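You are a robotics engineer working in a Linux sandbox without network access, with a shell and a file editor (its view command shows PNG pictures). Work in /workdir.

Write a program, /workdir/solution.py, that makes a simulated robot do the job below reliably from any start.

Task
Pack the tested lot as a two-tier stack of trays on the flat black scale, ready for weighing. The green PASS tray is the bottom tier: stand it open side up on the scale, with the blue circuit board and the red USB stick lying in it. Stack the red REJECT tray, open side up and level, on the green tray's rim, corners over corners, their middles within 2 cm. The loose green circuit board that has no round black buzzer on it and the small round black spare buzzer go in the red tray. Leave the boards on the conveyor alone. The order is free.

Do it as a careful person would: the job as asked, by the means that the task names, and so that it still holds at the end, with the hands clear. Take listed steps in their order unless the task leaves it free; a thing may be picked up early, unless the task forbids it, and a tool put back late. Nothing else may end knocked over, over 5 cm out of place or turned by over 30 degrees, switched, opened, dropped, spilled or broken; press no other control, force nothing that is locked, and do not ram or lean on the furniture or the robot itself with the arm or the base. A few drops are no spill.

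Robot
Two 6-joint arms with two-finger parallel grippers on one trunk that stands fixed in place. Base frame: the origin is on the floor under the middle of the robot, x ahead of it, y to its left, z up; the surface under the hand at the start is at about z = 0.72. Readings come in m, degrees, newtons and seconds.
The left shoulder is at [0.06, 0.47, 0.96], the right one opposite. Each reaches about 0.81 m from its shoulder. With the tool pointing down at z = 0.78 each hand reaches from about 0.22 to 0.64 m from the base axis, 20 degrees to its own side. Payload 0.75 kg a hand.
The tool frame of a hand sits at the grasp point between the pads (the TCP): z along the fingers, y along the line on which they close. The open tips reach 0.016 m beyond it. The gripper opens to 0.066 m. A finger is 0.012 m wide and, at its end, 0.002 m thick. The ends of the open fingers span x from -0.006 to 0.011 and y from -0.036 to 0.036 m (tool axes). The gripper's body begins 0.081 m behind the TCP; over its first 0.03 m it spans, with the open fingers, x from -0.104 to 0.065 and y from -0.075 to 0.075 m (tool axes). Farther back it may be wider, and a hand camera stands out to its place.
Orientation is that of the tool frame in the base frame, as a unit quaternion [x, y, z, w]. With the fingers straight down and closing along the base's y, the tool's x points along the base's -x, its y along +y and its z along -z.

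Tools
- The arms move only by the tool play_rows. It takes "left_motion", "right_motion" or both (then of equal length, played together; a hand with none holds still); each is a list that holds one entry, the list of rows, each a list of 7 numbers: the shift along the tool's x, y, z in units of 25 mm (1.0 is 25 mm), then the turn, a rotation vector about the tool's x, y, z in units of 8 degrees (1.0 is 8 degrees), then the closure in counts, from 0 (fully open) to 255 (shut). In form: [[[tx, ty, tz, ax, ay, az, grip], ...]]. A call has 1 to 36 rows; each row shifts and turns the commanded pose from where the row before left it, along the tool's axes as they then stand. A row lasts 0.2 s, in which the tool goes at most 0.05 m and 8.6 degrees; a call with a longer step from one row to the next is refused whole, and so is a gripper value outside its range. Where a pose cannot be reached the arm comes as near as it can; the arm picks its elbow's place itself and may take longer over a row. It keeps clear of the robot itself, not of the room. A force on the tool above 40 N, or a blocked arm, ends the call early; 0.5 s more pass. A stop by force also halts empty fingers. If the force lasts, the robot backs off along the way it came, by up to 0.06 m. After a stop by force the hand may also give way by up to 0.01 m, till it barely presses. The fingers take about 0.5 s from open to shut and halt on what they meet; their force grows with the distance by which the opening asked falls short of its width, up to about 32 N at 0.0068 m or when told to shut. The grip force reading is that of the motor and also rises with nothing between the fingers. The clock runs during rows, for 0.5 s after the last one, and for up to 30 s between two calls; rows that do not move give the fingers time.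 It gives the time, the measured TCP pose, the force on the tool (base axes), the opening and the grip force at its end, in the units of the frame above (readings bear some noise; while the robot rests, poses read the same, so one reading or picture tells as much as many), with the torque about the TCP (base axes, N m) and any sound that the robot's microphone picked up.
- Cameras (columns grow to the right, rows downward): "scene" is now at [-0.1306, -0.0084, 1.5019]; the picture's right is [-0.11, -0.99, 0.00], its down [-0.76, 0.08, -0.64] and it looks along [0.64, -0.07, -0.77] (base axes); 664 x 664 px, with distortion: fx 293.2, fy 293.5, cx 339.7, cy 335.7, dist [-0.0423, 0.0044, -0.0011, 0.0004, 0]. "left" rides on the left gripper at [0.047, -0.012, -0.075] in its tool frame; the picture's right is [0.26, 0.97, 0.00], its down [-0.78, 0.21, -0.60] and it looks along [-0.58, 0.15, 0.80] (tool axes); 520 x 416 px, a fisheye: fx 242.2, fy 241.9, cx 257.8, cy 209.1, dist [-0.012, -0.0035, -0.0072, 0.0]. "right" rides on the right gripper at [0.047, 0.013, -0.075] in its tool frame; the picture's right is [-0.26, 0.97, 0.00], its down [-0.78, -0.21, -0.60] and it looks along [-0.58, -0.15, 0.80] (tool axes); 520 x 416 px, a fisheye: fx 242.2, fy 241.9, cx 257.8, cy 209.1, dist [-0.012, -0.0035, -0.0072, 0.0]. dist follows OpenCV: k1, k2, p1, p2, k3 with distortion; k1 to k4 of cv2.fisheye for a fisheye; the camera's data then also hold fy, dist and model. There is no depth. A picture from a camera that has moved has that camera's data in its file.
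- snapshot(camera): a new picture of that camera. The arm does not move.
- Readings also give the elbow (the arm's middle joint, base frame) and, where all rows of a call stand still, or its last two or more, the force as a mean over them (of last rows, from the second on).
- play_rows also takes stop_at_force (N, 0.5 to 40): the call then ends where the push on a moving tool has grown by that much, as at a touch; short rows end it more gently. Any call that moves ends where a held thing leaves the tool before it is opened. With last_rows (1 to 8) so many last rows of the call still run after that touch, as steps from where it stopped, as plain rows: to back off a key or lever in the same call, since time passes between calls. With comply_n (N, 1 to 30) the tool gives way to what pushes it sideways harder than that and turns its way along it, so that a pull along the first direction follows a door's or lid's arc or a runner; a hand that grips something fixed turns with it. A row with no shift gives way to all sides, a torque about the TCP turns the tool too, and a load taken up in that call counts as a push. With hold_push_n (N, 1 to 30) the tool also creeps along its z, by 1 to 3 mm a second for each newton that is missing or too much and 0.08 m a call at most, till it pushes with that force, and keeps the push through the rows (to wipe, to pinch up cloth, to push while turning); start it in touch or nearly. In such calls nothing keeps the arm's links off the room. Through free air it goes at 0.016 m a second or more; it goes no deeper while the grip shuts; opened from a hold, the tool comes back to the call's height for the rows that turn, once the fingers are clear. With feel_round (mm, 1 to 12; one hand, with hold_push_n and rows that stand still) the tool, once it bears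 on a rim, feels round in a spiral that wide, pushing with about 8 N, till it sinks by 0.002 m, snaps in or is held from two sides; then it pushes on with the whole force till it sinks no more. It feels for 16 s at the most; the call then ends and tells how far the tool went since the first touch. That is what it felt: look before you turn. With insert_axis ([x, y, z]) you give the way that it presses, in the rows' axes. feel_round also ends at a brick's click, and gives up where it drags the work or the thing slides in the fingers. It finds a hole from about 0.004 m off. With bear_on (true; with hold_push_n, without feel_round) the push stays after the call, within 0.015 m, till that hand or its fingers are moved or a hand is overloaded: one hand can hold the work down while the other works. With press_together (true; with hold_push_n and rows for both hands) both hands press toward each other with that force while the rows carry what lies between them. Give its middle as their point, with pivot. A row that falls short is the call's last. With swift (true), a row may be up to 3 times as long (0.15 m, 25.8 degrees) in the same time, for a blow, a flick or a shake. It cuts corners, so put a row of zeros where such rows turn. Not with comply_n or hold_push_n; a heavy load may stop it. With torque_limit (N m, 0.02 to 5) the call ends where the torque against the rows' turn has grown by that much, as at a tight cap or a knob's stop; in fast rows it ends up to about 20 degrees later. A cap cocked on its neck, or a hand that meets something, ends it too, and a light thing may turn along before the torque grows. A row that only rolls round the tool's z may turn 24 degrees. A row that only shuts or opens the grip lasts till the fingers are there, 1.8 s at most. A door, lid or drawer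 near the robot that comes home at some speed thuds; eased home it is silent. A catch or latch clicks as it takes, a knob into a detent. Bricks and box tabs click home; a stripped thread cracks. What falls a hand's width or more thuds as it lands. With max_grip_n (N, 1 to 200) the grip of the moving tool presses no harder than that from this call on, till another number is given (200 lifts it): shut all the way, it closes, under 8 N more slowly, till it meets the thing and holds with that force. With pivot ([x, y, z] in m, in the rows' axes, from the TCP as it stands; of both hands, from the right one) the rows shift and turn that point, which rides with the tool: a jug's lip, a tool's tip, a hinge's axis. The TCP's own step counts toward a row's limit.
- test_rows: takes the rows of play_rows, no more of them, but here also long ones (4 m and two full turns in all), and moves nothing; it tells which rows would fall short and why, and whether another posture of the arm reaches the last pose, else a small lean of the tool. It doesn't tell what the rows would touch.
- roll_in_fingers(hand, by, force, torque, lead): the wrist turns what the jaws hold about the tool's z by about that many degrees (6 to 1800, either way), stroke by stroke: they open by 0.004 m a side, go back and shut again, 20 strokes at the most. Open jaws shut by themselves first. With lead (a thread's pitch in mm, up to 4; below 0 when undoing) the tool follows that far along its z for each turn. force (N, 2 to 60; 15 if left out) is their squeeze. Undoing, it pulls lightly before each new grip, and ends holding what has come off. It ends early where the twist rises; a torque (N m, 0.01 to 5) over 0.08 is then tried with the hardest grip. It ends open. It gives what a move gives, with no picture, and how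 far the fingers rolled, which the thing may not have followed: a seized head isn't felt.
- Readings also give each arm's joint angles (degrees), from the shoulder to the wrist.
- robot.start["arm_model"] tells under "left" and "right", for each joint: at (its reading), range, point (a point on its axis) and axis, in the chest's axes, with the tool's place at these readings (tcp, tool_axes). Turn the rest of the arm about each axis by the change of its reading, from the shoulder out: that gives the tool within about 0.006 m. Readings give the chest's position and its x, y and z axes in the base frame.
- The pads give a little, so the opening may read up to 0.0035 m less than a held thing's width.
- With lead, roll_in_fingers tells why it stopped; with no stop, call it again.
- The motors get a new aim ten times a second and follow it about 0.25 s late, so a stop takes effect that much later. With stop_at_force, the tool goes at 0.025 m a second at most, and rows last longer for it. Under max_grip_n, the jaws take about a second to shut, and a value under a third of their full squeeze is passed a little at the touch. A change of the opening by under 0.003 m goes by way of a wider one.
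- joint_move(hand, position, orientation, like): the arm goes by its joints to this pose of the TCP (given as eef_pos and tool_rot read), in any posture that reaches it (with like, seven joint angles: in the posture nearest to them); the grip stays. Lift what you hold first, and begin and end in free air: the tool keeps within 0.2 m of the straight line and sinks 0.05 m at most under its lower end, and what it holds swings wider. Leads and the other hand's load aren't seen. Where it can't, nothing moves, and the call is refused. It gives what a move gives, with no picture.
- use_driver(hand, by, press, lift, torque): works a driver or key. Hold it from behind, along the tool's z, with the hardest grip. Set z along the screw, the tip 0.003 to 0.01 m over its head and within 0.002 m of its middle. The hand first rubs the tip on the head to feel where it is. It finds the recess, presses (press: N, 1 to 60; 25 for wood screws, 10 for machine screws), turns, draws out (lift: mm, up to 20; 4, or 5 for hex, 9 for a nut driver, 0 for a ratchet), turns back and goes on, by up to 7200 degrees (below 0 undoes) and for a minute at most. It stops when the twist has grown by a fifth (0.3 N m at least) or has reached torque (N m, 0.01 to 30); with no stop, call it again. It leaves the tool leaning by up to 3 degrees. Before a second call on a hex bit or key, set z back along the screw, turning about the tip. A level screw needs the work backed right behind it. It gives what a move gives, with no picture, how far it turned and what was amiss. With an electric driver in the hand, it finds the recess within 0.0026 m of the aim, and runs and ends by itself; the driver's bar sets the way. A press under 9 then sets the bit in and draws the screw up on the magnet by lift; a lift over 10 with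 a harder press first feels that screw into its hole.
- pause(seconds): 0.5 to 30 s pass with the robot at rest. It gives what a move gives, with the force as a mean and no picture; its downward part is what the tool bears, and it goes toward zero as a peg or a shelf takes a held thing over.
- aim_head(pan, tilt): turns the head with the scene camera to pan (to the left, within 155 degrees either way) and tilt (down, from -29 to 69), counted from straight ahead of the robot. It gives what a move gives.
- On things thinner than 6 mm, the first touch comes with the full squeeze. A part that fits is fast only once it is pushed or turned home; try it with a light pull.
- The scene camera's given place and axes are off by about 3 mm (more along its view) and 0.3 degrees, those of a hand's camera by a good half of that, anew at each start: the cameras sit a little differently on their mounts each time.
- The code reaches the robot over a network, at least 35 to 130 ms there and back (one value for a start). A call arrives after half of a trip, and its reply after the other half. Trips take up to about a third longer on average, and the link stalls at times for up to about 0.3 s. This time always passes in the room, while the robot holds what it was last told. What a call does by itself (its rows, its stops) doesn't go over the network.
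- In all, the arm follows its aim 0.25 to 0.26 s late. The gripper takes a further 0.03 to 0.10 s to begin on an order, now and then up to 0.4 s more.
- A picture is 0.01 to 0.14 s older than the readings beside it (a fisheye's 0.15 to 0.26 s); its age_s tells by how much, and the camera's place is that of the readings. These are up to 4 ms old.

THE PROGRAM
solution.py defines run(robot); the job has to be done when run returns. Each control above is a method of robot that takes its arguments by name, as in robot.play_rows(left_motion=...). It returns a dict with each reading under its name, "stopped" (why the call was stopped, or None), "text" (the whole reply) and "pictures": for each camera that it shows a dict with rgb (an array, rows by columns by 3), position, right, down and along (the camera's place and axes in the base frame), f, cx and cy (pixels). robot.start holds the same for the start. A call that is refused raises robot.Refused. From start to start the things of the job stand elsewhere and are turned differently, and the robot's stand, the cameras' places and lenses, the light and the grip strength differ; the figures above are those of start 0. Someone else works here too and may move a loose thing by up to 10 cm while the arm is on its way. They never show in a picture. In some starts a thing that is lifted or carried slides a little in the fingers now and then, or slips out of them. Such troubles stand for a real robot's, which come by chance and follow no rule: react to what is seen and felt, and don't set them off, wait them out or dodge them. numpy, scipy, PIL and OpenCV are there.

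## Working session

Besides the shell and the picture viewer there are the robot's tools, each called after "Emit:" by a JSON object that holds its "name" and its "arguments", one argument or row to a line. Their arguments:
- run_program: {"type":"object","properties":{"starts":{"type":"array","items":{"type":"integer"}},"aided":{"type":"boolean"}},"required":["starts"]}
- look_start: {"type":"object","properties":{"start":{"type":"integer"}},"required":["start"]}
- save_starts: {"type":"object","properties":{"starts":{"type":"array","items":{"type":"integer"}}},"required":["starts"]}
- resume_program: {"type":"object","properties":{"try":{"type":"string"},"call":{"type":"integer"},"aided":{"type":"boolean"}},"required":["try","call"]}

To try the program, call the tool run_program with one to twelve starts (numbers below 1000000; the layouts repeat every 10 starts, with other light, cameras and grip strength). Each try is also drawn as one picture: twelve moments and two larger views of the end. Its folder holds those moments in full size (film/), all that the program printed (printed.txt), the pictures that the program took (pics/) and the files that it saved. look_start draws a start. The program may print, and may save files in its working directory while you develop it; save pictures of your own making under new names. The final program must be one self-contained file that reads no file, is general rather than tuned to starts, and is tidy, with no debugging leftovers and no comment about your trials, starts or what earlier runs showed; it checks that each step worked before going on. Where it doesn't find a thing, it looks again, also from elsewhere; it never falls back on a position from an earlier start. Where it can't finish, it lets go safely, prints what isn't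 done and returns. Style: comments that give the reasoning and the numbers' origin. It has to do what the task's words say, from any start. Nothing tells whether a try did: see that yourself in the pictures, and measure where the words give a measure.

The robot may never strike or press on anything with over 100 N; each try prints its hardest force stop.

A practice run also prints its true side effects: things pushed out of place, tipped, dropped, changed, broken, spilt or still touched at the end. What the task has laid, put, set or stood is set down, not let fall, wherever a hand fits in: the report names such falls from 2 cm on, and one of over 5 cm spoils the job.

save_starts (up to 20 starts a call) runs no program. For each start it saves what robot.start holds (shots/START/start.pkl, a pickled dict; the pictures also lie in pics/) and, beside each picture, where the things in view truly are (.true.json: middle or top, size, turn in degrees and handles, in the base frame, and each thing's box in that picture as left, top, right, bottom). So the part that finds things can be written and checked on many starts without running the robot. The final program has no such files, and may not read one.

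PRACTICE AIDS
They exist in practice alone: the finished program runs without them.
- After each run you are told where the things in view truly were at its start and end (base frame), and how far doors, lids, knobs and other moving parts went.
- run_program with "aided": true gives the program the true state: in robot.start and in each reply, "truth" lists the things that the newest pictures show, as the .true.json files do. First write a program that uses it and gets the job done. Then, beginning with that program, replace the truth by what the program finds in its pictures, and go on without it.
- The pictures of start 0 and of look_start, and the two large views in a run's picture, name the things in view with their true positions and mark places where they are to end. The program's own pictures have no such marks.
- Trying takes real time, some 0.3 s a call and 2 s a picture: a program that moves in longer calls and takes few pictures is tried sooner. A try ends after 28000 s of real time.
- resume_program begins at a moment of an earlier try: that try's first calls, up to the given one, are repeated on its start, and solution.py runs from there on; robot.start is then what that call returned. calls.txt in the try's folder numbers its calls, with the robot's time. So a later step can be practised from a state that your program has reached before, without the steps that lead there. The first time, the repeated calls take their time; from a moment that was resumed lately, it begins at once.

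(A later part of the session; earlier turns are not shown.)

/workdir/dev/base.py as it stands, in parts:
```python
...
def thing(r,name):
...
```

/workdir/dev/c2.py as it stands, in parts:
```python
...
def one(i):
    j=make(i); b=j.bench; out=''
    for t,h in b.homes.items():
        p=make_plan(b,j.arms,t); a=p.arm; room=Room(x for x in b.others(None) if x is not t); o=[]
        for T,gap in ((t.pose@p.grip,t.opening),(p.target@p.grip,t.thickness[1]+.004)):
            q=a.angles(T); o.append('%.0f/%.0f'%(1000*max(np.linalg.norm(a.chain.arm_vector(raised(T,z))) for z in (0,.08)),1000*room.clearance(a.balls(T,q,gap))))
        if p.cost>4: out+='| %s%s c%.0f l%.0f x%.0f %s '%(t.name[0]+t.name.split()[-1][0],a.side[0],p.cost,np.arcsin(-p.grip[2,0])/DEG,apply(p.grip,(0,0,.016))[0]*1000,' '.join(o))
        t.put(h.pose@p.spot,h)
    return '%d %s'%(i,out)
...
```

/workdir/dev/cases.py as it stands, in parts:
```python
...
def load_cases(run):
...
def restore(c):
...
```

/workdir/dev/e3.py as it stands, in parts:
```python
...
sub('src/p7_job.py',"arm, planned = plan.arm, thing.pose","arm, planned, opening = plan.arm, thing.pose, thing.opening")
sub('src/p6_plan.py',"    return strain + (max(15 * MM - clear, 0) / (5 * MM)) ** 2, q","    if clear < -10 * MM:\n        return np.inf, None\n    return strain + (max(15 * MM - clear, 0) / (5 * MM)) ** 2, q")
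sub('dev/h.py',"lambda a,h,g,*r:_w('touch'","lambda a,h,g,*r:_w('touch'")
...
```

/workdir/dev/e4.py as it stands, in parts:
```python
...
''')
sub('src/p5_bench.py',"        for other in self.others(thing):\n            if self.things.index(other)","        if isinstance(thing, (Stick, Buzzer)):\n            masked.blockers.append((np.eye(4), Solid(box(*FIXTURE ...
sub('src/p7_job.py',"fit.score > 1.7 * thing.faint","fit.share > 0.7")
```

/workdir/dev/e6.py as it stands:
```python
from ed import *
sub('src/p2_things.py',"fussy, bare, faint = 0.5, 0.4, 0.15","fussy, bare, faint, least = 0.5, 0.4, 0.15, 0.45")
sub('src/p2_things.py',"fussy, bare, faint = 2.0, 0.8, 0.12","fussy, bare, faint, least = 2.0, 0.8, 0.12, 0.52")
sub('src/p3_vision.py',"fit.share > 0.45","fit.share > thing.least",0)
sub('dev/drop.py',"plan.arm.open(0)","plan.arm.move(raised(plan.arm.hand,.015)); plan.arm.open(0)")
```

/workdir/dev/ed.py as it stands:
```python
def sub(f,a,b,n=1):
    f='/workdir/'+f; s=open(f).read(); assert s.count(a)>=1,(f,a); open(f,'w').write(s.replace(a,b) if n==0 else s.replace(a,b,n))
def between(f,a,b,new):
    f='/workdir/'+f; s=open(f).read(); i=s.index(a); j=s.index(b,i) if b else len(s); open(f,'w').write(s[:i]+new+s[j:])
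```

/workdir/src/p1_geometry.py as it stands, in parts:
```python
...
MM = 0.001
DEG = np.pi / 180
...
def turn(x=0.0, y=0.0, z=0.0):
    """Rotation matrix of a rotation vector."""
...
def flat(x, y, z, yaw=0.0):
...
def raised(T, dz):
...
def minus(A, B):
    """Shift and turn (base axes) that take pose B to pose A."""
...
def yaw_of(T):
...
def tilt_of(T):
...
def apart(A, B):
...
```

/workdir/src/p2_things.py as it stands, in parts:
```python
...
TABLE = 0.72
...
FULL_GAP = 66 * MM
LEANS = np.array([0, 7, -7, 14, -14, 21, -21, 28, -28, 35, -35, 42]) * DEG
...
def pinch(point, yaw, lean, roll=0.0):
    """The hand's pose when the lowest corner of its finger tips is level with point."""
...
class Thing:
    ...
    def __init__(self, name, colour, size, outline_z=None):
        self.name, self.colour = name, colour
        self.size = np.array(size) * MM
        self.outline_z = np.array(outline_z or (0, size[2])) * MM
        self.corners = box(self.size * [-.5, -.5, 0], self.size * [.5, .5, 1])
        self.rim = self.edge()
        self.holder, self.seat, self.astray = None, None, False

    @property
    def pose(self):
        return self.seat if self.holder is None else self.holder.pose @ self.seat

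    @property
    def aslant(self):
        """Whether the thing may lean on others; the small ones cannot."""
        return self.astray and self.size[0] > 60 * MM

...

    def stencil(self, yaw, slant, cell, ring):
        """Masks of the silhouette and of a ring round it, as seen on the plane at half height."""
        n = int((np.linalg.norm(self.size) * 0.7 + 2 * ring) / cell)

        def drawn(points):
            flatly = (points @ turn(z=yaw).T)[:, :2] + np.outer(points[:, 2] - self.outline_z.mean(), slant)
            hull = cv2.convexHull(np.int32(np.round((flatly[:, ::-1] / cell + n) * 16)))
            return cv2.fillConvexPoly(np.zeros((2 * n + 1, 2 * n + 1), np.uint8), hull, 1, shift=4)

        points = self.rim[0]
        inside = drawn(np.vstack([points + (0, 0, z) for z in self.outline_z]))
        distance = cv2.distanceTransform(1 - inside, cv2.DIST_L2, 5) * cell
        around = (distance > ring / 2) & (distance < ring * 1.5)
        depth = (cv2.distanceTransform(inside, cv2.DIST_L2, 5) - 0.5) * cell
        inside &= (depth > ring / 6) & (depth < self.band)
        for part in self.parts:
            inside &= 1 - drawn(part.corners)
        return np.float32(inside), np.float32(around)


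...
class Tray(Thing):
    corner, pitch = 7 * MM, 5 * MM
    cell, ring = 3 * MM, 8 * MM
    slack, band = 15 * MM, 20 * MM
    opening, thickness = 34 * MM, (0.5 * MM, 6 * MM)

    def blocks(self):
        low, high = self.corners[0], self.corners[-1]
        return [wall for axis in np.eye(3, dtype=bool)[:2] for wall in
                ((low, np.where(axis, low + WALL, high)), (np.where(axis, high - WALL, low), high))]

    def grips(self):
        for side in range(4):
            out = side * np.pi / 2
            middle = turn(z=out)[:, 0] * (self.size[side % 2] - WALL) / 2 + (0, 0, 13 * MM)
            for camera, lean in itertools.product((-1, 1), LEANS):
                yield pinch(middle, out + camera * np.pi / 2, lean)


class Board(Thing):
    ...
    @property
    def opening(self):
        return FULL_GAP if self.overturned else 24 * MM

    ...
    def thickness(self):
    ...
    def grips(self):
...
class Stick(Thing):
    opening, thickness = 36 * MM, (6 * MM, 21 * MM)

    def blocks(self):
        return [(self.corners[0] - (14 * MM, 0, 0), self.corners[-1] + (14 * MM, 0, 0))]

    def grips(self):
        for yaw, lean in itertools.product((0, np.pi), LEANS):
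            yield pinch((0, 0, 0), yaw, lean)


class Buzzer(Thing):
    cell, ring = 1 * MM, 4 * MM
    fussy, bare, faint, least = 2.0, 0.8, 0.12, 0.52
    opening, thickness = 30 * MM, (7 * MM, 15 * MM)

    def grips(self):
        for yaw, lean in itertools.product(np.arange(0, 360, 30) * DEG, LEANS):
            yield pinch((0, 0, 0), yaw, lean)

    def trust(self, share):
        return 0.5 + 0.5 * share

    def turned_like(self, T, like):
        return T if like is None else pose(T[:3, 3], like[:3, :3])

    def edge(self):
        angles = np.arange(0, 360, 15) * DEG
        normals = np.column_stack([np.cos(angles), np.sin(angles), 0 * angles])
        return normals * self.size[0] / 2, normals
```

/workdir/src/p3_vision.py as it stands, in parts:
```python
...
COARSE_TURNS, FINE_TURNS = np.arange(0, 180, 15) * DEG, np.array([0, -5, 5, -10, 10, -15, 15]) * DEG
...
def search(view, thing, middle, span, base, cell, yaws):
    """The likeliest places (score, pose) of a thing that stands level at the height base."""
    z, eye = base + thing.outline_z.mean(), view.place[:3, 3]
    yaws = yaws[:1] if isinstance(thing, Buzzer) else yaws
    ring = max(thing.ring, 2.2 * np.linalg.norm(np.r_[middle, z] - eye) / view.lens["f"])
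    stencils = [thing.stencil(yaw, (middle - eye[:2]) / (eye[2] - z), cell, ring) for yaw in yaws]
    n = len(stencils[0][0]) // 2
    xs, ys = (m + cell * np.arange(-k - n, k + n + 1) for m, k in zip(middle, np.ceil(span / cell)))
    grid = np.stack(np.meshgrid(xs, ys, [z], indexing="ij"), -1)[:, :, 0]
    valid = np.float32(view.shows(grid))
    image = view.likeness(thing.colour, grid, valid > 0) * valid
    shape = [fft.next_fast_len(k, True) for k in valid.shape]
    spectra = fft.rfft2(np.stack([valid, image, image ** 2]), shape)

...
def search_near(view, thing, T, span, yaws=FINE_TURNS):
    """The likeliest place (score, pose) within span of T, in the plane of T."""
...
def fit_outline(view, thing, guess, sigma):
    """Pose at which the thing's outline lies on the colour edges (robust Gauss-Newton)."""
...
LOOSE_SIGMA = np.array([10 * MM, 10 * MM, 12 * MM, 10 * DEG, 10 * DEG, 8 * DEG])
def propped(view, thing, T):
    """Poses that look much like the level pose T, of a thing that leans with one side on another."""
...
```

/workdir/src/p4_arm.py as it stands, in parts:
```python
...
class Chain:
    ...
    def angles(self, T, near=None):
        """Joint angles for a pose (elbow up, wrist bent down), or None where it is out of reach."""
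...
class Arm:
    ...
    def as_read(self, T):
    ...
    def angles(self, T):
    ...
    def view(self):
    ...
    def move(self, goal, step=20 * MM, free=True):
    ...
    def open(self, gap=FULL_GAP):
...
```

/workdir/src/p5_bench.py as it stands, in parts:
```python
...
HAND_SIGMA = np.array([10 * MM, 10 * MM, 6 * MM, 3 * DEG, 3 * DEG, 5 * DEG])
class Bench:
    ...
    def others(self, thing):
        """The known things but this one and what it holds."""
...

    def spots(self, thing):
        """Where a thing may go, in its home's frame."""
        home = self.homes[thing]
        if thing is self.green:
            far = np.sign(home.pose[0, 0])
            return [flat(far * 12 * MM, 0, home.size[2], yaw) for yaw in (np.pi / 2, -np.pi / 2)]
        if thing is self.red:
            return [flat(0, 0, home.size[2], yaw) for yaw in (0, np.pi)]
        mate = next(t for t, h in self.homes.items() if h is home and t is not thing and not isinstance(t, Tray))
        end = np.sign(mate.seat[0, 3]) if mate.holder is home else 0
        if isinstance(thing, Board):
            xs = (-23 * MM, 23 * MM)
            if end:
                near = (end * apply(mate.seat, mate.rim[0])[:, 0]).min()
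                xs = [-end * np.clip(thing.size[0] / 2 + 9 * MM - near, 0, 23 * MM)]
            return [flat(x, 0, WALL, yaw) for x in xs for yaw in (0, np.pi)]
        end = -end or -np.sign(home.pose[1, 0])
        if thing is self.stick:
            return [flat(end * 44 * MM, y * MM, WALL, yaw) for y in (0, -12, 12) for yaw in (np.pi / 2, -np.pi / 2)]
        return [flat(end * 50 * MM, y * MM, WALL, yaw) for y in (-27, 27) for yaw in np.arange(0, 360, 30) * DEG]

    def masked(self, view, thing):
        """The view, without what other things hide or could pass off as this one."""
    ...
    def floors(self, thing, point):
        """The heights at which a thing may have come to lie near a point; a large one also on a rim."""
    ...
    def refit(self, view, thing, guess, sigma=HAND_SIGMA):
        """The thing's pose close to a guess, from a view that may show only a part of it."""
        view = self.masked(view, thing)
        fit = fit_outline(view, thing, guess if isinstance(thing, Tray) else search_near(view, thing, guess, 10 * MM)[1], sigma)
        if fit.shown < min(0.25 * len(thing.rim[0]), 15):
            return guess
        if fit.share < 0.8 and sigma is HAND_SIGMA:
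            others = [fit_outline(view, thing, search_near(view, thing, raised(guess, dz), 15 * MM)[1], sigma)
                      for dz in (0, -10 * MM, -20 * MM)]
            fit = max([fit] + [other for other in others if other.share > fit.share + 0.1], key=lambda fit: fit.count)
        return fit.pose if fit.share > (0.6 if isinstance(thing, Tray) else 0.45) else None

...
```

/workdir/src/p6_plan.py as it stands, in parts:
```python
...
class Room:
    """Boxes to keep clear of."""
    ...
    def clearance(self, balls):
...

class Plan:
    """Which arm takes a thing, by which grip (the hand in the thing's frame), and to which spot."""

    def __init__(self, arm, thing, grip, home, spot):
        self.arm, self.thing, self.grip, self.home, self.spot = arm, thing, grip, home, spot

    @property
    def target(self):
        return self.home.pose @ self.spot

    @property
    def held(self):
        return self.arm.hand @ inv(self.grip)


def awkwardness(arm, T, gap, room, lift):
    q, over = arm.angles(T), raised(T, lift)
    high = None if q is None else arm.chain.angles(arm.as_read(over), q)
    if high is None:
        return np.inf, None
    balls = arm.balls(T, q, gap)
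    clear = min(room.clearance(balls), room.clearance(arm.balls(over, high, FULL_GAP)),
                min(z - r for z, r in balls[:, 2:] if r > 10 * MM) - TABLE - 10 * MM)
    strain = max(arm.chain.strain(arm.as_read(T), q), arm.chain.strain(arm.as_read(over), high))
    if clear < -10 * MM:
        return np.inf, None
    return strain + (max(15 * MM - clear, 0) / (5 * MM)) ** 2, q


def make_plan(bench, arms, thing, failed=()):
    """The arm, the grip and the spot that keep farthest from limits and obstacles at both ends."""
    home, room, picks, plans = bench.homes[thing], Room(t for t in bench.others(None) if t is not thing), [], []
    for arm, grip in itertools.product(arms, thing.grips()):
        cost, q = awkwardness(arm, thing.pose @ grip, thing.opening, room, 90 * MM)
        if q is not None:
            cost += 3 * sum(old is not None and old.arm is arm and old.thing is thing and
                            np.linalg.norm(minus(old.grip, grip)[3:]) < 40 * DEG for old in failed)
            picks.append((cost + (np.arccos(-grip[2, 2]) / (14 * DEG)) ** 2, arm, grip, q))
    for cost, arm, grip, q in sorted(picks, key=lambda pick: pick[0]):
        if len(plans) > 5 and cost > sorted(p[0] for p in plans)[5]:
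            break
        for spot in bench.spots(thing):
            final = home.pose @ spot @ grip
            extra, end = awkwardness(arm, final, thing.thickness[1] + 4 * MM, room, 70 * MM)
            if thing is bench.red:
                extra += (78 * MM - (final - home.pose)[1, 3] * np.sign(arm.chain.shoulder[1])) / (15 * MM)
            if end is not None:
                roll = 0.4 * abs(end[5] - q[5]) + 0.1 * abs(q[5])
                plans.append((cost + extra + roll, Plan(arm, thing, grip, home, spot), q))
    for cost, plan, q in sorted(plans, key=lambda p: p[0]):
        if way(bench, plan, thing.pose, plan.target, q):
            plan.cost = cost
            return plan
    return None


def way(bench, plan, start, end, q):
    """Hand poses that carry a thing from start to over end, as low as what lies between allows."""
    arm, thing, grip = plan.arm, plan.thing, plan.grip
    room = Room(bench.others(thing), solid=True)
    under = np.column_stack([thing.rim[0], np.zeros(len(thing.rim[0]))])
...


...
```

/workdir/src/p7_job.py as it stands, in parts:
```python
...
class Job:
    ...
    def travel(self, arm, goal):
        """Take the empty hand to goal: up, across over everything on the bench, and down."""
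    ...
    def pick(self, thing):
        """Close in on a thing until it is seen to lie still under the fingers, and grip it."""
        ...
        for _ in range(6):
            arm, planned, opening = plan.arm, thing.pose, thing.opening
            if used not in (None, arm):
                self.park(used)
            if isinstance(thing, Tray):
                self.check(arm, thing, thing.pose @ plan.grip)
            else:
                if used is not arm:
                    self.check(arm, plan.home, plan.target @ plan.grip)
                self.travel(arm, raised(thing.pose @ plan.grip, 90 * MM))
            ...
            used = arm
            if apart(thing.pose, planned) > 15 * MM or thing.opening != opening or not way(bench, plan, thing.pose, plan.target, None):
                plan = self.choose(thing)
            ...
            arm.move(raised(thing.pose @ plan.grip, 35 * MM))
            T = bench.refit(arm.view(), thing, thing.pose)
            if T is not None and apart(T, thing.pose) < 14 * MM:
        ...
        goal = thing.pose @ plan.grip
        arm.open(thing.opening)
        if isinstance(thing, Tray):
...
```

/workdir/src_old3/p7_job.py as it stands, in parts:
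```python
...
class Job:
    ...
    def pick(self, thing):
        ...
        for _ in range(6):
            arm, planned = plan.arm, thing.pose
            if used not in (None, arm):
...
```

View /workdir/v/a.png

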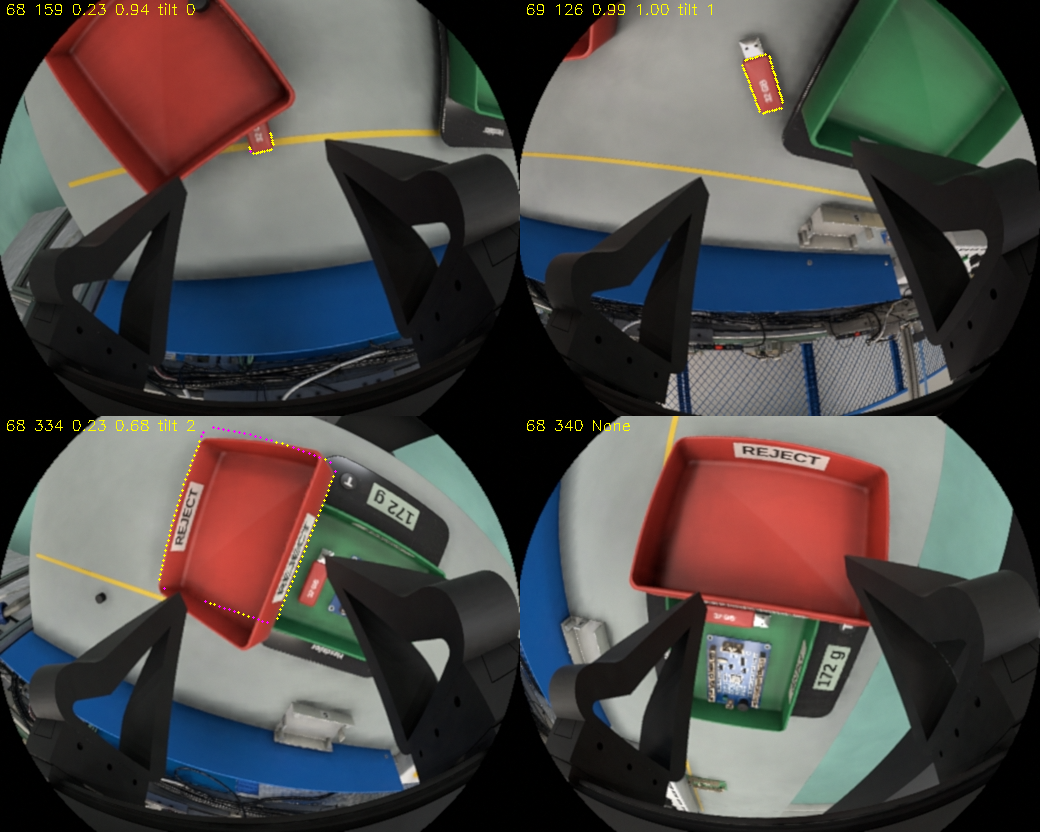

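```bash
cd /workdir/dev && cat > d1.py <<'EOF'
from cases import *
for call in (334,340):
    c=[c for c in load_cases('015_start68') if c['call']>=call and c['thing']=='red tray' and c['kind']=='spot'][0]; b,v,t=restore(c)
    m=b.masked(v,t); print(call,sorted(round((z-TABLE)*1000) for z in b.floors(t,t.pose[:3,3])), 'true yaw',yaw_of(c['truth']['red tray'])/DEG,c['truth']['red tray'][:3,3]*1000)
    pk=search(m,t,t.pose[:2,3],np.array([.13,.13]),TABLE,.006,COARSE_TURNS); print([(round(float(s),2),(T[:2,3]*1000).round(),round(yaw_of(T)/DEG)) for s,T in pk])
    R=[]
    for yaw in (0,np.pi/2):
      for i,U in enumerate(propped(m,t,pk[0][1]@flat(0,0,0,yaw))):
        s,N=search_near(m,t,U,.03); f=max((fit_outline(m,t,T,LOOSE_SIGMA) for T in (N,U)),key=lambda f:f.count*f.share)
        R.append((round(float(s),2),round(f.share,2),f.count,round(tilt_of(U)/DEG),round(tilt_of(f.pose)/DEG),round(float(search_near(m,t,f.pose,0,[0])[0]),2),yaw>0,i))
    print(*sorted(R,reverse=True)[:3],*sorted(R,key=lambda r:-r[1])[:3],sep='\n')
EOF
python3 d1.py
```

```text
334 [0, 18, 53] true yaw -180.0 [ 390. -187.  720.]
[(0.27, array([ 388., -202.]), 0), (0.15, array([466., -52.]), 0), (0.0, array([292., -46.]), 0)]
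(0.62, 0.81, 76, 28, 37, 0.14, False, 4)
(0.5, 0.58, 57, 28, 28, -0.0, False, 7)
(0.49, 0.77, 76, 12, 26, 0.18, False, 0)
(0.62, 0.81, 76, 28, 37, 0.14, False, 4)
(0.49, 0.77, 76, 12, 26, 0.18, False, 0)
(0.4, 0.66, 66, 12, 2, 0.23, False, 1)
340 [0, 18, 53] true yaw -180.0 [ 390. -187.  720.]
[(0.24, array([ 452., -171.]), 75), (0.0, array([ 290., -333.]), 150), (-0.04, array([ 290., -171.]), 0)]
(0.47, 0.46, 42, 28, 34, 0.13, True, 7)
(0.44, 0.45, 39, 28, 31, 0.26, False, 5)
(0.4, 0.53, 49, 12, 3, 0.23, True, 3)
(0.26, 0.91, 82, 28, 30, -0.05, True, 6)
(0.22, 0.6, 56, 12, 26, -0.09, False, 3)
(0.3, 0.6, 53, 28, 36, -0.0, False, 4)
```

```bash
cd /workdir/dev && cat > e7.py <<'EOF'
from ed import *
sub('src/p2_things.py',"def stencil(self, yaw, slant, cell, ring):","def stencil(self, yaw, eye, cell, ring):")
sub('src/p2_things.py',"            flatly = (points @ turn(z=yaw).T)[:, :2] + np.outer(points[:, 2] - self.outline_z.mean(), slant)\n",
"            rays = points @ turn(z=yaw).T - eye\n            flatly = eye[:2] + rays[:, :2] * (self.outline_z.mean() - eye[2]) / rays[:, 2:]\n")
sub('src/p3_vision.py',"thing.stencil(yaw, (middle - eye[:2]) / (eye[2] - z), cell, ring)","thing.stencil(yaw, eye - np.r_[middle, base], cell, ring)")
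EOF
python3 e7.py; python3 d1.py; python3 reg2.py 01[45] 2 | grep -E "tray|None" | cut -c1-70 | paste - - 
```

```text
334 [0, 18, 53] true yaw -180.0 [ 390. -187.  720.]
[(0.36, array([ 388., -196.]), 0), (0.14, array([460., -46.]), 0), (0.0, array([286., -40.]), 30)]
(0.68, 1.0, 93, 28, 31, 0.87, False, 4)
(0.55, 0.77, 76, 12, 26, 0.41, False, 0)
(0.52, 0.61, 57, 28, 30, 0.52, False, 7)
(0.68, 1.0, 93, 28, 31, 0.87, False, 4)
(0.55, 0.77, 76, 12, 26, 0.41, False, 0)
(0.44, 0.68, 68, 12, 1, 0.49, False, 1)
340 [0, 18, 53] true yaw -180.0 [ 390. -187.  720.]
[(0.15, array([ 452., -159.]), 75), (0.0, array([ 272., -333.]), 135), (-0.02, array([ 290., -171.]), 165)]
(0.48, 0.67, 58, 28, 32, 0.59, True, 7)
(0.36, 0.41, 32, 28, 26, 0.35, False, 5)
(0.29, 0.49, 44, 28, 30, 0.3, True, 4)
(0.23, 0.91, 82, 28, 30, 0.78, True, 6)
(0.48, 0.67, 58, 28, 32, 0.59, True, 7)
(0.26, 0.6, 54, 28, 35, 0.36, False, 4)
60 100 green tray 0.91 1.00 xy [-2. -8.] low -5 tilt 1/0  5s	60 105 green tray 0.94 1.00 xy [-4. -6.] low -3 tilt 1/0  5s
61 115 green tray 0.91 1.00 xy [-4. -2.] low -1 tilt 0/0  2s	61 119 green tray 0.91 1.00 xy [-3. -2.] low 0 tilt 0/0  2s
62 113 green tray 0.90 1.00 xy [ -3. -10.] low -5 tilt 2/0  2s	62 117 green tray 0.92 1.00 xy [ -3. -10.] low -5 tilt 2/0  2s
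62 421 red tray 0.85 0.96 xy [ 7. -5.] low -7 tilt 4/0  2s	62 425 red tray 0.98 1.00 xy [ 5. -5.] low -1 tilt 0/0  2s
63 98 green tray 0.95 1.00 xy [3. 2.] low 1 tilt 10/10  4s	63 101 green tray 0.89 1.00 xy [4. 1.] low 2 tilt 10/10  5s
63 379 red tray 0.81 1.00 xy [3. 8.] low -1 tilt 23/22  8s	63 382 red tray 0.74 0.96 xy [ 3. 11.] low -1 tilt 22/22  7s
64 84 green tray 0.93 1.00 xy [ 3. -8.] low -3 tilt 11/10  4s	64 88 green tray 0.95 1.00 xy [ 4. -8.] low -2 tilt 10/10  5s
65 228 red tray 0.98 1.00 xy [13. -7.] low -0 tilt 0/0  7s	65 232 red tray 0.99 1.00 xy [16. -5.] low -3 tilt 1/0  8s
60 104 green tray 0.90 1.00 xy [ 1. -9.] low -7 tilt 1/0  5s	60 109 green tray 0.88 1.00 xy [5. 8.] low -7 tilt 3/0  4s
61 72 green tray 0.85 1.00 xy [-6. -2.] low -1 tilt 0/0  2s	61 76 green tray 0.92 1.00 xy [-5. -1.] low 0 tilt 0/0  2s
61 326 red tray 0.97 1.00 xy [-9. -8.] low -6 tilt 2/0  6s	61 330 red tray 0.97 1.00 xy [-3. -1.] low -3 tilt 0/0  8s
66 72 green tray 0.99 1.00 xy [14.  8.] low 0 tilt 1/0  5s	66 76 green tray 0.94 1.00 xy [10.  7.] low 0 tilt 0/0  2s
66 220 red tray 0.84 1.00 xy [3. 4.] low 1 tilt 18/20  8s	66 223 red tray 0.75 1.00 xy [ 6. 10.] low -2 tilt 19/20  2s
67 66 green tray 0.92 1.00 xy [ 8. -2.] low 0 tilt 7/6  2s	67 71 green tray 0.89 1.00 xy [  6. -11.] low -1 tilt 7/6  2s
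67 277 red tray 0.95 1.00 xy [ 8. -4.] low -0 tilt 0/0  8s	67 280 red tray 0.93 1.00 xy [ 8. -5.] low -0 tilt 0/0  7s
68 114 green tray 0.97 1.00 xy [11. -3.] low 4 tilt 7/8  4s	68 117 green tray 0.92 1.00 xy [13. -3.] low 2 tilt 8/8  4s
68 334 red tray 0.87 1.00 xy [11.  0.] low -2 tilt 31/30  8s	68 336 red tray 0.83 0.99 xy [12. -1.] low -1 tilt 32/30  8s
69 63 green tray 0.92 1.00 xy [9. 3.] low -1 tilt 1/0  5s	69 66 green tray 0.91 1.00 xy [8. 2.] low -1 tilt 0/0  4s
69 316 red tray 0.98 1.00 xy [5. 3.] low -1 tilt 0/0  2s	69 321 red tray 0.99 1.00 xy [3. 4.] low 1 tilt 1/0  3s
```

```bash
cd /workdir/dev && cat > e8.py <<'EOF'
from ed import *
sub('src/p2_things.py',"opening, thickness = 34 * MM, (0.5","openings, thickness = (34 * MM,), (0.5")
sub('src/p2_things.py',"opening, thickness = 36 * MM, (6","openings, thickness = (36 * MM, 28 * MM), (6")
sub('src/p2_things.py',"opening, thickness = 30 * MM, (7","openings, thickness = (30 * MM, 22 * MM), (7")
sub('src/p2_things.py',"def opening(self):\n        return FULL_GAP if self.overturned else 24 * MM","def openings(self):\n        return (FULL_GAP,) if self.overturned else (24 * MM,)")
sub('src/p2_things.py','''        for yaw, lean in itertools.product((0, np.pi), LEANS):
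            yield pinch((0, 0, 0), yaw, lean)''','''        for yaw, lean, roll in itertools.product((0, np.pi), LEANS, (0, 12 * DEG, -12 * DEG)):
            yield pinch((0, 0, 14 * MM * abs(roll)), yaw, lean, roll)''')
sub('src/p5_bench.py',"if fit.share < 0.8 and sigma is HAND_SIGMA:","if fit.share < 0.8 and isinstance(thing, Tray) and sigma is HAND_SIGMA:")
between('src/p6_plan.py',"class Plan","    @property",'''class Plan:
    """Which arm takes a thing, by which grip (the hand in the thing's frame), and to which spot."""

    def __init__(self, arm, thing, grip, opening, home, spot):
        self.arm, self.thing, self.grip, self.opening, self.home, self.spot = arm, thing, grip, opening, home, spot

''')
between('src/p6_plan.py',"def awkwardness","def way(",'''def awkwardness(arm, T, gap, room, lift):
    q, over = arm.angles(T), raised(T, lift)
    high = None if q is None else arm.chain.angles(arm.as_read(over), q)
    if high is None:
        return np.inf, None
    balls = arm.balls(T, q, gap)
    fingers, body = balls[balls[:, 3] <= 10 * MM], balls[balls[:, 3] > 10 * MM]
    clear = min(room.clearance(balls), room.clearance(arm.balls(over, high, FULL_GAP)),
                (body[:, 2] - body[:, 3]).min() - TABLE - 10 * MM)
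    if clear < -10 * MM or room.clearance(fingers) < -2 * MM:
        return np.inf, None
    strain = max(arm.chain.strain(arm.as_read(T), q), arm.chain.strain(arm.as_read(over), high))
    return strain + (max(15 * MM - clear, 0) / (5 * MM)) ** 2, q


def make_plan(bench, arms, thing, failed=()):
    """The arm, the grip and the spot that keep farthest from limits and obstacles at both ends."""
    home, room, picks, plans = bench.homes[thing], bench.room(thing), [], []
    for arm, grip, opening in itertools.product(arms, thing.grips(), thing.openings):
        cost, q = awkwardness(arm, thing.pose @ grip, opening, room, 90 * MM)
        if q is not None:
            cost += 3 * sum(old is not None and old.arm is arm and old.thing is thing and
                            np.linalg.norm(minus(old.grip, grip)[3:]) < 40 * DEG for old in failed)
            cost += (np.arccos(-grip[2, 2]) / (14 * DEG)) ** 2 + (thing.openings[0] - opening) / (2 * MM)
            picks.append((cost + abs(grip[2, 1]) / (3 * DEG), arm, grip, opening, q))
    for cost, arm, grip, opening, q in sorted(picks, key=lambda pick: pick[0]):
        if len(plans) > 5 and cost > sorted(p[0] for p in plans)[5]:
            break
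        for spot in bench.spots(thing):
            final = home.pose @ spot @ grip
            extra, end = awkwardness(arm, final, thing.thickness[1] + 4 * MM, room, 70 * MM)
            if thing is bench.red:
                extra += (78 * MM - (final - home.pose)[1, 3] * np.sign(arm.chain.shoulder[1])) / (15 * MM)
            if end is not None:
                roll = 0.4 * abs(end[5] - q[5]) + 0.1 * abs(q[5])
                plans.append((cost + extra + roll, Plan(arm, thing, grip, opening, home, spot), q))
    for cost, plan, q in sorted(plans, key=lambda p: p[0]):
        if way(bench, plan, thing.pose, plan.target, q):
            plan.cost = cost
            return plan
    return None


''')
sub('src/p5_bench.py','''    def spots(self''','''    def room(self, thing):
        """What the hand that takes a thing must keep clear of."""
        return Room(t for t in self.others(None) if t is not thing)

    def spots(self''')
sub('src/p7_job.py',"arm, planned, opening = plan.arm, thing.pose, thing.opening","arm, planned = plan.arm, thing.pose")
sub('src/p7_job.py',"if apart(thing.pose, planned) > 15 * MM or thing.opening != opening or not way(bench, plan, thing.pose, plan.target, None):",
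"""room, goal = bench.room(thing), thing.pose @ plan.grip
            if (apart(thing.pose, planned) > 15 * MM or plan.opening not in thing.openings
                    or awkwardness(arm, goal, plan.opening, room, 90 * MM)[1] is None
                    or not way(bench, plan, thing.pose, plan.target, None)):""")
between('src/p7_job.py',"            if isinstance(thing, Tray):\n                self.travel(arm, raised(thing.pose @ plan.grip, 70","            T = bench.refit(arm.view()",'''            if isinstance(thing, Tray):
                self.travel(arm, raised(goal, 70 * MM))
            stops = [raised(goal, z * MM) for z in (35, 50, 70)]
            arm.move(next((T for T in stops if room.clearance(arm.balls(T, arm.q, FULL_GAP)) > 6 * MM), stops[-1]))
''')
sub('src/p7_job.py',"arm.open(thing.opening)","arm.open(plan.opening)")
EOF
python3 e8.py; sed -i 's/t.opening)/p.opening)/' c2.py; python3 c2.py
```

```text
0 | bbr c5 l-28 x-1 519/23 316/13 | Usr c9 l7 x1 461/6 485/3 | bbl c8 l21 x-9 530/42 581/8 | gbl c9 l-35 x11 417/16 570/10 
1 | Usr c7 l-14 x-1 432/39 571/3 | bbl c4 l7 x4 479/15 529/8 
2 | bbr c5 l-28 x-1 561/27 302/13 | Usr c7 l14 x-1 523/13 497/3 | bbl c5 l14 x-8 523/41 562/8 | gbl c15 l21 x-9 287/85 588/14 
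3 | Usr c6 l-7 x1 384/27 568/3 
4 | Usr c6 l-7 x1 509/17 520/3 | bbl c7 l14 x-8 556/39 580/8 
5 | Usr c6 l-0 x1 460/34 458/3 | bbl c5 l14 x8 525/32 569/8 | gbl c4 l-21 x11 353/65 557/13 
6 | Usr c6 l7 x1 455/39 574/3 | bbl c9 l28 x9 559/10 461/8 
7 | Usr c6 l-0 x1 509/18 439/3 | bbl c6 l21 x9 504/55 568/8 | gbl c7 l-28 x-11 307/84 577/12 
8 | Usr c6 l-0 x-1 447/64 522/3 | bbl c5 l7 x4 529/30 578/8 | gbl c7 l14 x-8 365/42 585/14 
9 | Usr c6 l7 x-1 503/13 536/3 | bbl c21 l7 x-4 574/-6 531/8 
```

```bash
cd /workdir && ls && cat mk.sh && wc -l src/*.py dev/h.py && ls runs 2>/dev/null | tail; ls -d */ 
```

```text
__pycache__
dev
mk.sh
pics
runs
shots
solution.py
src
src_old1
src_old2
src_old3
start0
tools_show.py
v
#!/bin/sh
cd /workdir
case "$1" in dev) cat src/p*.py dev/h.py > solution.py;; drop) cat src/p*.py dev/h.py dev/drop.py > solution.py;; *) cat src/p*.py > solution.py;; esac; python3 -m py_compile solution.py
  104 src/p1_geometry.py
  200 src/p2_things.py
  230 src/p3_vision.py
  260 src/p4_arm.py
  199 src/p5_bench.py
  126 src/p6_plan.py
  299 src/p7_job.py
   95 dev/h.py
 1513 total
014_start62
014_start63
014_start64
014_start65
015_start60
015_start61
015_start66
015_start67
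015_start68
015_start69
__pycache__/
dev/
pics/
runs/
shots/
src/
src_old1/
src_old2/
src_old3/
start0/
v/
```

```bash
cd /workdir && cat src/p1_geometry.py src/p2_things.py
```

```text
import collections
import contextlib
import copy
import itertools

import cv2
import numpy as np
from scipy import fft
from scipy.spatial import ConvexHull
from scipy.spatial.transform import Rotation

MM = 0.001
DEG = np.pi / 180


# ---------------------------------------------------------------- geometry

def pose(p=(0, 0, 0), R=None):
    T = np.eye(4)
    T[:3, 3] = p
    if R is not None:
        T[:3, :3] = R
    return T


def turn(x=0.0, y=0.0, z=0.0):
    """Rotation matrix of a rotation vector."""
    return cv2.Rodrigues(np.array([x, y, z], float))[0]


def flat(x, y, z, yaw=0.0):
    return pose((x, y, z), turn(z=yaw))


def raised(T, dz):
    return pose((0, 0, dz)) @ T


def inv(T):
    return pose(-T[:3, :3].T @ T[:3, 3], T[:3, :3].T)


def apply(T, points):
    return np.asarray(points, float) @ T[:3, :3].T + T[:3, 3]


def minus(A, B):
    """Shift and turn (base axes) that take pose B to pose A."""
    return np.r_[A[:3, 3] - B[:3, 3], Rotation.from_matrix(A[:3, :3] @ B[:3, :3].T).as_rotvec()]


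def plus(T, d):
    return pose(T[:3, 3] + d[:3], turn(*d[3:]) @ T[:3, :3])


def yaw_of(T):
    return np.arctan2(T[1, 0], T[0, 0])


def tilt_of(T):
    return np.arccos(np.clip(T[2, 2], -1, 1))


def levelled(T, z=None):
    return flat(T[0, 3], T[1, 3], T[2, 3] if z is None else z, yaw_of(T))


def wrap(angle, period=2 * np.pi):
    return (angle + period / 2) % period - period / 2


def apart(A, B):
    return np.linalg.norm(A[:2, 3] - B[:2, 3])


def between(some, others):
    """The least gap between two sets of balls (x, y, z, radius)."""
    return (np.linalg.norm(some[:, None, :3] - others[:, :3], axis=-1) - some[:, None, 3] - others[:, 3]).min()


def orthonormal(M):
    u, _, vt = np.linalg.svd(np.asarray(M, float))
    return u @ vt


def box(low, high):
    return np.array(list(itertools.product(*zip(low, high))), float)


class Solid:
    """A convex body, to ask what it hides from a camera."""

    def __init__(self, corners, margin=0.0):
        self.corners = corners
        planes = np.unique(ConvexHull(corners).equations.round(6), axis=0)
        self.normals, self.offsets = planes[:, :3], planes[:, 3] - margin

    def hides(self, eye, points):
        start = self.normals @ eye + self.offsets
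        rate = self.normals @ (points - eye).T
        t = -start[:, None] / np.where(np.abs(rate) < 1e-9, 1e-9, rate)
        enter = np.where(rate < 0, t, 0).max(0)
        leave = np.where(rate >= 0, t, 1).min(0)
        return enter < np.minimum(leave, 1)


# ---------------------------------------------------------------- things

TABLE = 0.72
WALL = 3 * MM
FULL_GAP = 66 * MM
LEANS = np.array([0, 7, -7, 14, -14, 21, -21, 28, -28, 35, -35, 42]) * DEG


def down(yaw=0.0, lean=0.0, roll=0.0):
    """Tool axes with the fingers down. The tool's x (the camera's side) points to yaw; a positive
    lean tips the hand over to that side, a positive roll to the right of it."""
    return turn(z=yaw) @ turn(x=roll) @ turn(y=lean) @ np.diag([1.0, -1.0, -1.0])


def pinch(point, yaw, lean, roll=0.0):
    """The hand's pose when the lowest corner of its finger tips is level with point."""
    tips = pose(np.add(point, (0, 0, 7 * MM * abs(np.sin(lean)))), down(yaw, lean, roll))
    return tips @ pose((-1 * MM, 0, -16 * MM))


class Thing:
    """A thing of the job. Its frame: middle of the underside, x along its length, z up."""

    corner, pitch = 2 * MM, 2 * MM
    cell, ring = 1.5 * MM, 4 * MM
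    slack, band = 3 * MM, np.inf
    fussy, bare, faint, least = 0.5, 0.4, 0.15, 0.45
    parts = ()

    def __init__(self, name, colour, size, outline_z=None):
        self.name, self.colour = name, colour
        self.size = np.array(size) * MM
        self.outline_z = np.array(outline_z or (0, size[2])) * MM
        self.corners = box(self.size * [-.5, -.5, 0], self.size * [.5, .5, 1])
        self.rim = self.edge()
        self.holder, self.seat, self.astray = None, None, False

    @property
    def pose(self):
        return self.seat if self.holder is None else self.holder.pose @ self.seat

    @property
    def aslant(self):
        """Whether the thing may lean on others; the small ones cannot."""
        return self.astray and self.size[0] > 60 * MM

    def put(self, T, holder=None):
        self.holder, self.seat = holder, T if holder is None else inv(holder.pose) @ T

    def lose(self, T=None):
        """Note that the thing lies somewhere near its last pose, or near T, perhaps on a slant."""
        self.put(self.pose if T is None else T)
        self.astray = True

    def turned_like(self, T, like):
        """T, or T turned end for end, whichever is nearer to like."""
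        return T if like is None or T[:3, 0] @ like[:3, 0] >= 0 else T @ flat(0, 0, 0, np.pi)

    def trust(self, share):
        return share ** 1.5

    def blocks(self):
        """Boxes (low and high corner) that a hand must keep out of."""
        return [(self.corners[0], self.corners[-1])]

    def covers(self, point, margin=0.0):
        return (np.abs(apply(inv(self.pose), point)[:2]) < self.size[:2] / 2 + margin).all()

    def edge(self):
        half = self.size[:2] / 2
        points, normals = [], []
        for axis, sign in itertools.product((0, 1), (-1, 1)):
            n, t = np.eye(3)[axis] * sign, np.eye(3)[1 - axis]
            span = half[1 - axis] - self.corner
            for s in np.linspace(-span, span, int(2 * span / self.pitch) + 2):
                points.append(n * half[axis] + t * s)
                normals.append(n)
        return np.array(points), np.array(normals)

    def outline(self, eye):
        """Points on the silhouette seen from eye, with their outward normals."""
        points, normals = self.rim[0].copy(), self.rim[1]
        points[:, 2] = np.where(((eye - points) * normals).sum(1) > 0, *self.outline_z)
        return points, normals

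    def stencil(self, yaw, eye, cell, ring):
        """Masks of the silhouette and of a ring round it, as seen on the plane at half height."""
        n = int((np.linalg.norm(self.size) * 0.7 + 2 * ring) / cell)

        def drawn(points):
            rays = points @ turn(z=yaw).T - eye
            flatly = eye[:2] + rays[:, :2] * (self.outline_z.mean() - eye[2]) / rays[:, 2:]
            hull = cv2.convexHull(np.int32(np.round((flatly[:, ::-1] / cell + n) * 16)))
            return cv2.fillConvexPoly(np.zeros((2 * n + 1, 2 * n + 1), np.uint8), hull, 1, shift=4)

        points = self.rim[0]
        inside = drawn(np.vstack([points + (0, 0, z) for z in self.outline_z]))
        distance = cv2.distanceTransform(1 - inside, cv2.DIST_L2, 5) * cell
        around = (distance > ring / 2) & (distance < ring * 1.5)
        depth = (cv2.distanceTransform(inside, cv2.DIST_L2, 5) - 0.5) * cell
        inside &= (depth > ring / 6) & (depth < self.band)
        for part in self.parts:
            inside &= 1 - drawn(part.corners)
        return np.float32(inside), np.float32(around)


class Scale(Thing):
    corner, pitch = 22 * MM, 6 * MM
    cell, ring = 4 * MM, 8 * MM
    slack, band = 12 * MM, 17 * MM
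    faint = 0.08

    def trust(self, share):
        return share ** 3


class Tray(Thing):
    corner, pitch = 7 * MM, 5 * MM
    cell, ring = 3 * MM, 8 * MM
    slack, band = 15 * MM, 20 * MM
    openings, thickness = (34 * MM,), (0.5 * MM, 6 * MM)

    def blocks(self):
        low, high = self.corners[0], self.corners[-1]
        return [wall for axis in np.eye(3, dtype=bool)[:2] for wall in
                ((low, np.where(axis, low + WALL, high)), (np.where(axis, high - WALL, low), high))]

    def grips(self):
        for side in range(4):
            out = side * np.pi / 2
            middle = turn(z=out)[:, 0] * (self.size[side % 2] - WALL) / 2 + (0, 0, 13 * MM)
            for camera, lean in itertools.product((-1, 1), LEANS):
                yield pinch(middle, out + camera * np.pi / 2, lean)


class Board(Thing):
    corner, pitch = 2 * MM, 3 * MM
    cell, ring = 2 * MM, 4 * MM
    slack, faint = 4 * MM, 0.08
    parts = [Solid(box((-38 * MM, s * 22 * MM, 5 * MM), (38 * MM, s * 28 * MM, 12 * MM))) for s in (-1, 1)]
    overturned = False

    @property
    def openings(self):
        return (FULL_GAP,) if self.overturned else (24 * MM,)

    @property
    def thickness(self):
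        return (50 * MM, 63 * MM) if self.overturned else (2.5 * MM, 10 * MM)

    def grips(self):
        for row, yaw, lean in itertools.product((-1, 1), (0, np.pi), LEANS):
            along = np.cos(yaw) * np.clip(lean / (15 * DEG), -1, 1) * 10 * MM
            if self.overturned:
                yield pinch((0, row * 1 * MM, 0), yaw, lean)
            else:
                yield pinch((along, row * 25 * MM, 5 * MM), yaw, lean, row * np.cos(yaw) * 3 * DEG)

    def note_side(self, view):
        """On the underside the board's own colour shows where the connectors would."""
        x = np.linspace(-34, 34, 30)
        rows, edges = (apply(self.pose, np.array([(a, s * y, z) for a in x for s in (-1, 1)]) * MM)
                       for y, z in ((25, 11), (20, 5)))
        seen = view.shows(rows)
        tint = view.sample(view.map(self.colour), view.project(rows)[None])[0]
        self.overturned = seen.sum() > 10 and np.median(tint[seen]) > 15


class Stick(Thing):
    openings, thickness = (36 * MM, 28 * MM), (6 * MM, 21 * MM)

    def blocks(self):
        return [(self.corners[0] - (14 * MM, 0, 0), self.corners[-1] + (14 * MM, 0, 0))]

    def grips(self):
        for yaw, lean, roll in itertools.product((0, np.pi), LEANS, (0, 12 * DEG, -12 * DEG)):
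            yield pinch((0, 0, 14 * MM * abs(roll)), yaw, lean, roll)


class Buzzer(Thing):
    cell, ring = 1 * MM, 4 * MM
    fussy, bare, faint, least = 2.0, 0.8, 0.12, 0.52
    openings, thickness = (30 * MM, 22 * MM), (7 * MM, 15 * MM)

    def grips(self):
        for yaw, lean in itertools.product(np.arange(0, 360, 30) * DEG, LEANS):
            yield pinch((0, 0, 0), yaw, lean)

    def trust(self, share):
        return 0.5 + 0.5 * share

    def turned_like(self, T, like):
        return T if like is None else pose(T[:3, 3], like[:3, :3])

    def edge(self):
        angles = np.arange(0, 360, 15) * DEG
        normals = np.column_stack([np.cos(angles), np.sin(angles), 0 * angles])
        return normals * self.size[0] / 2, normals
```

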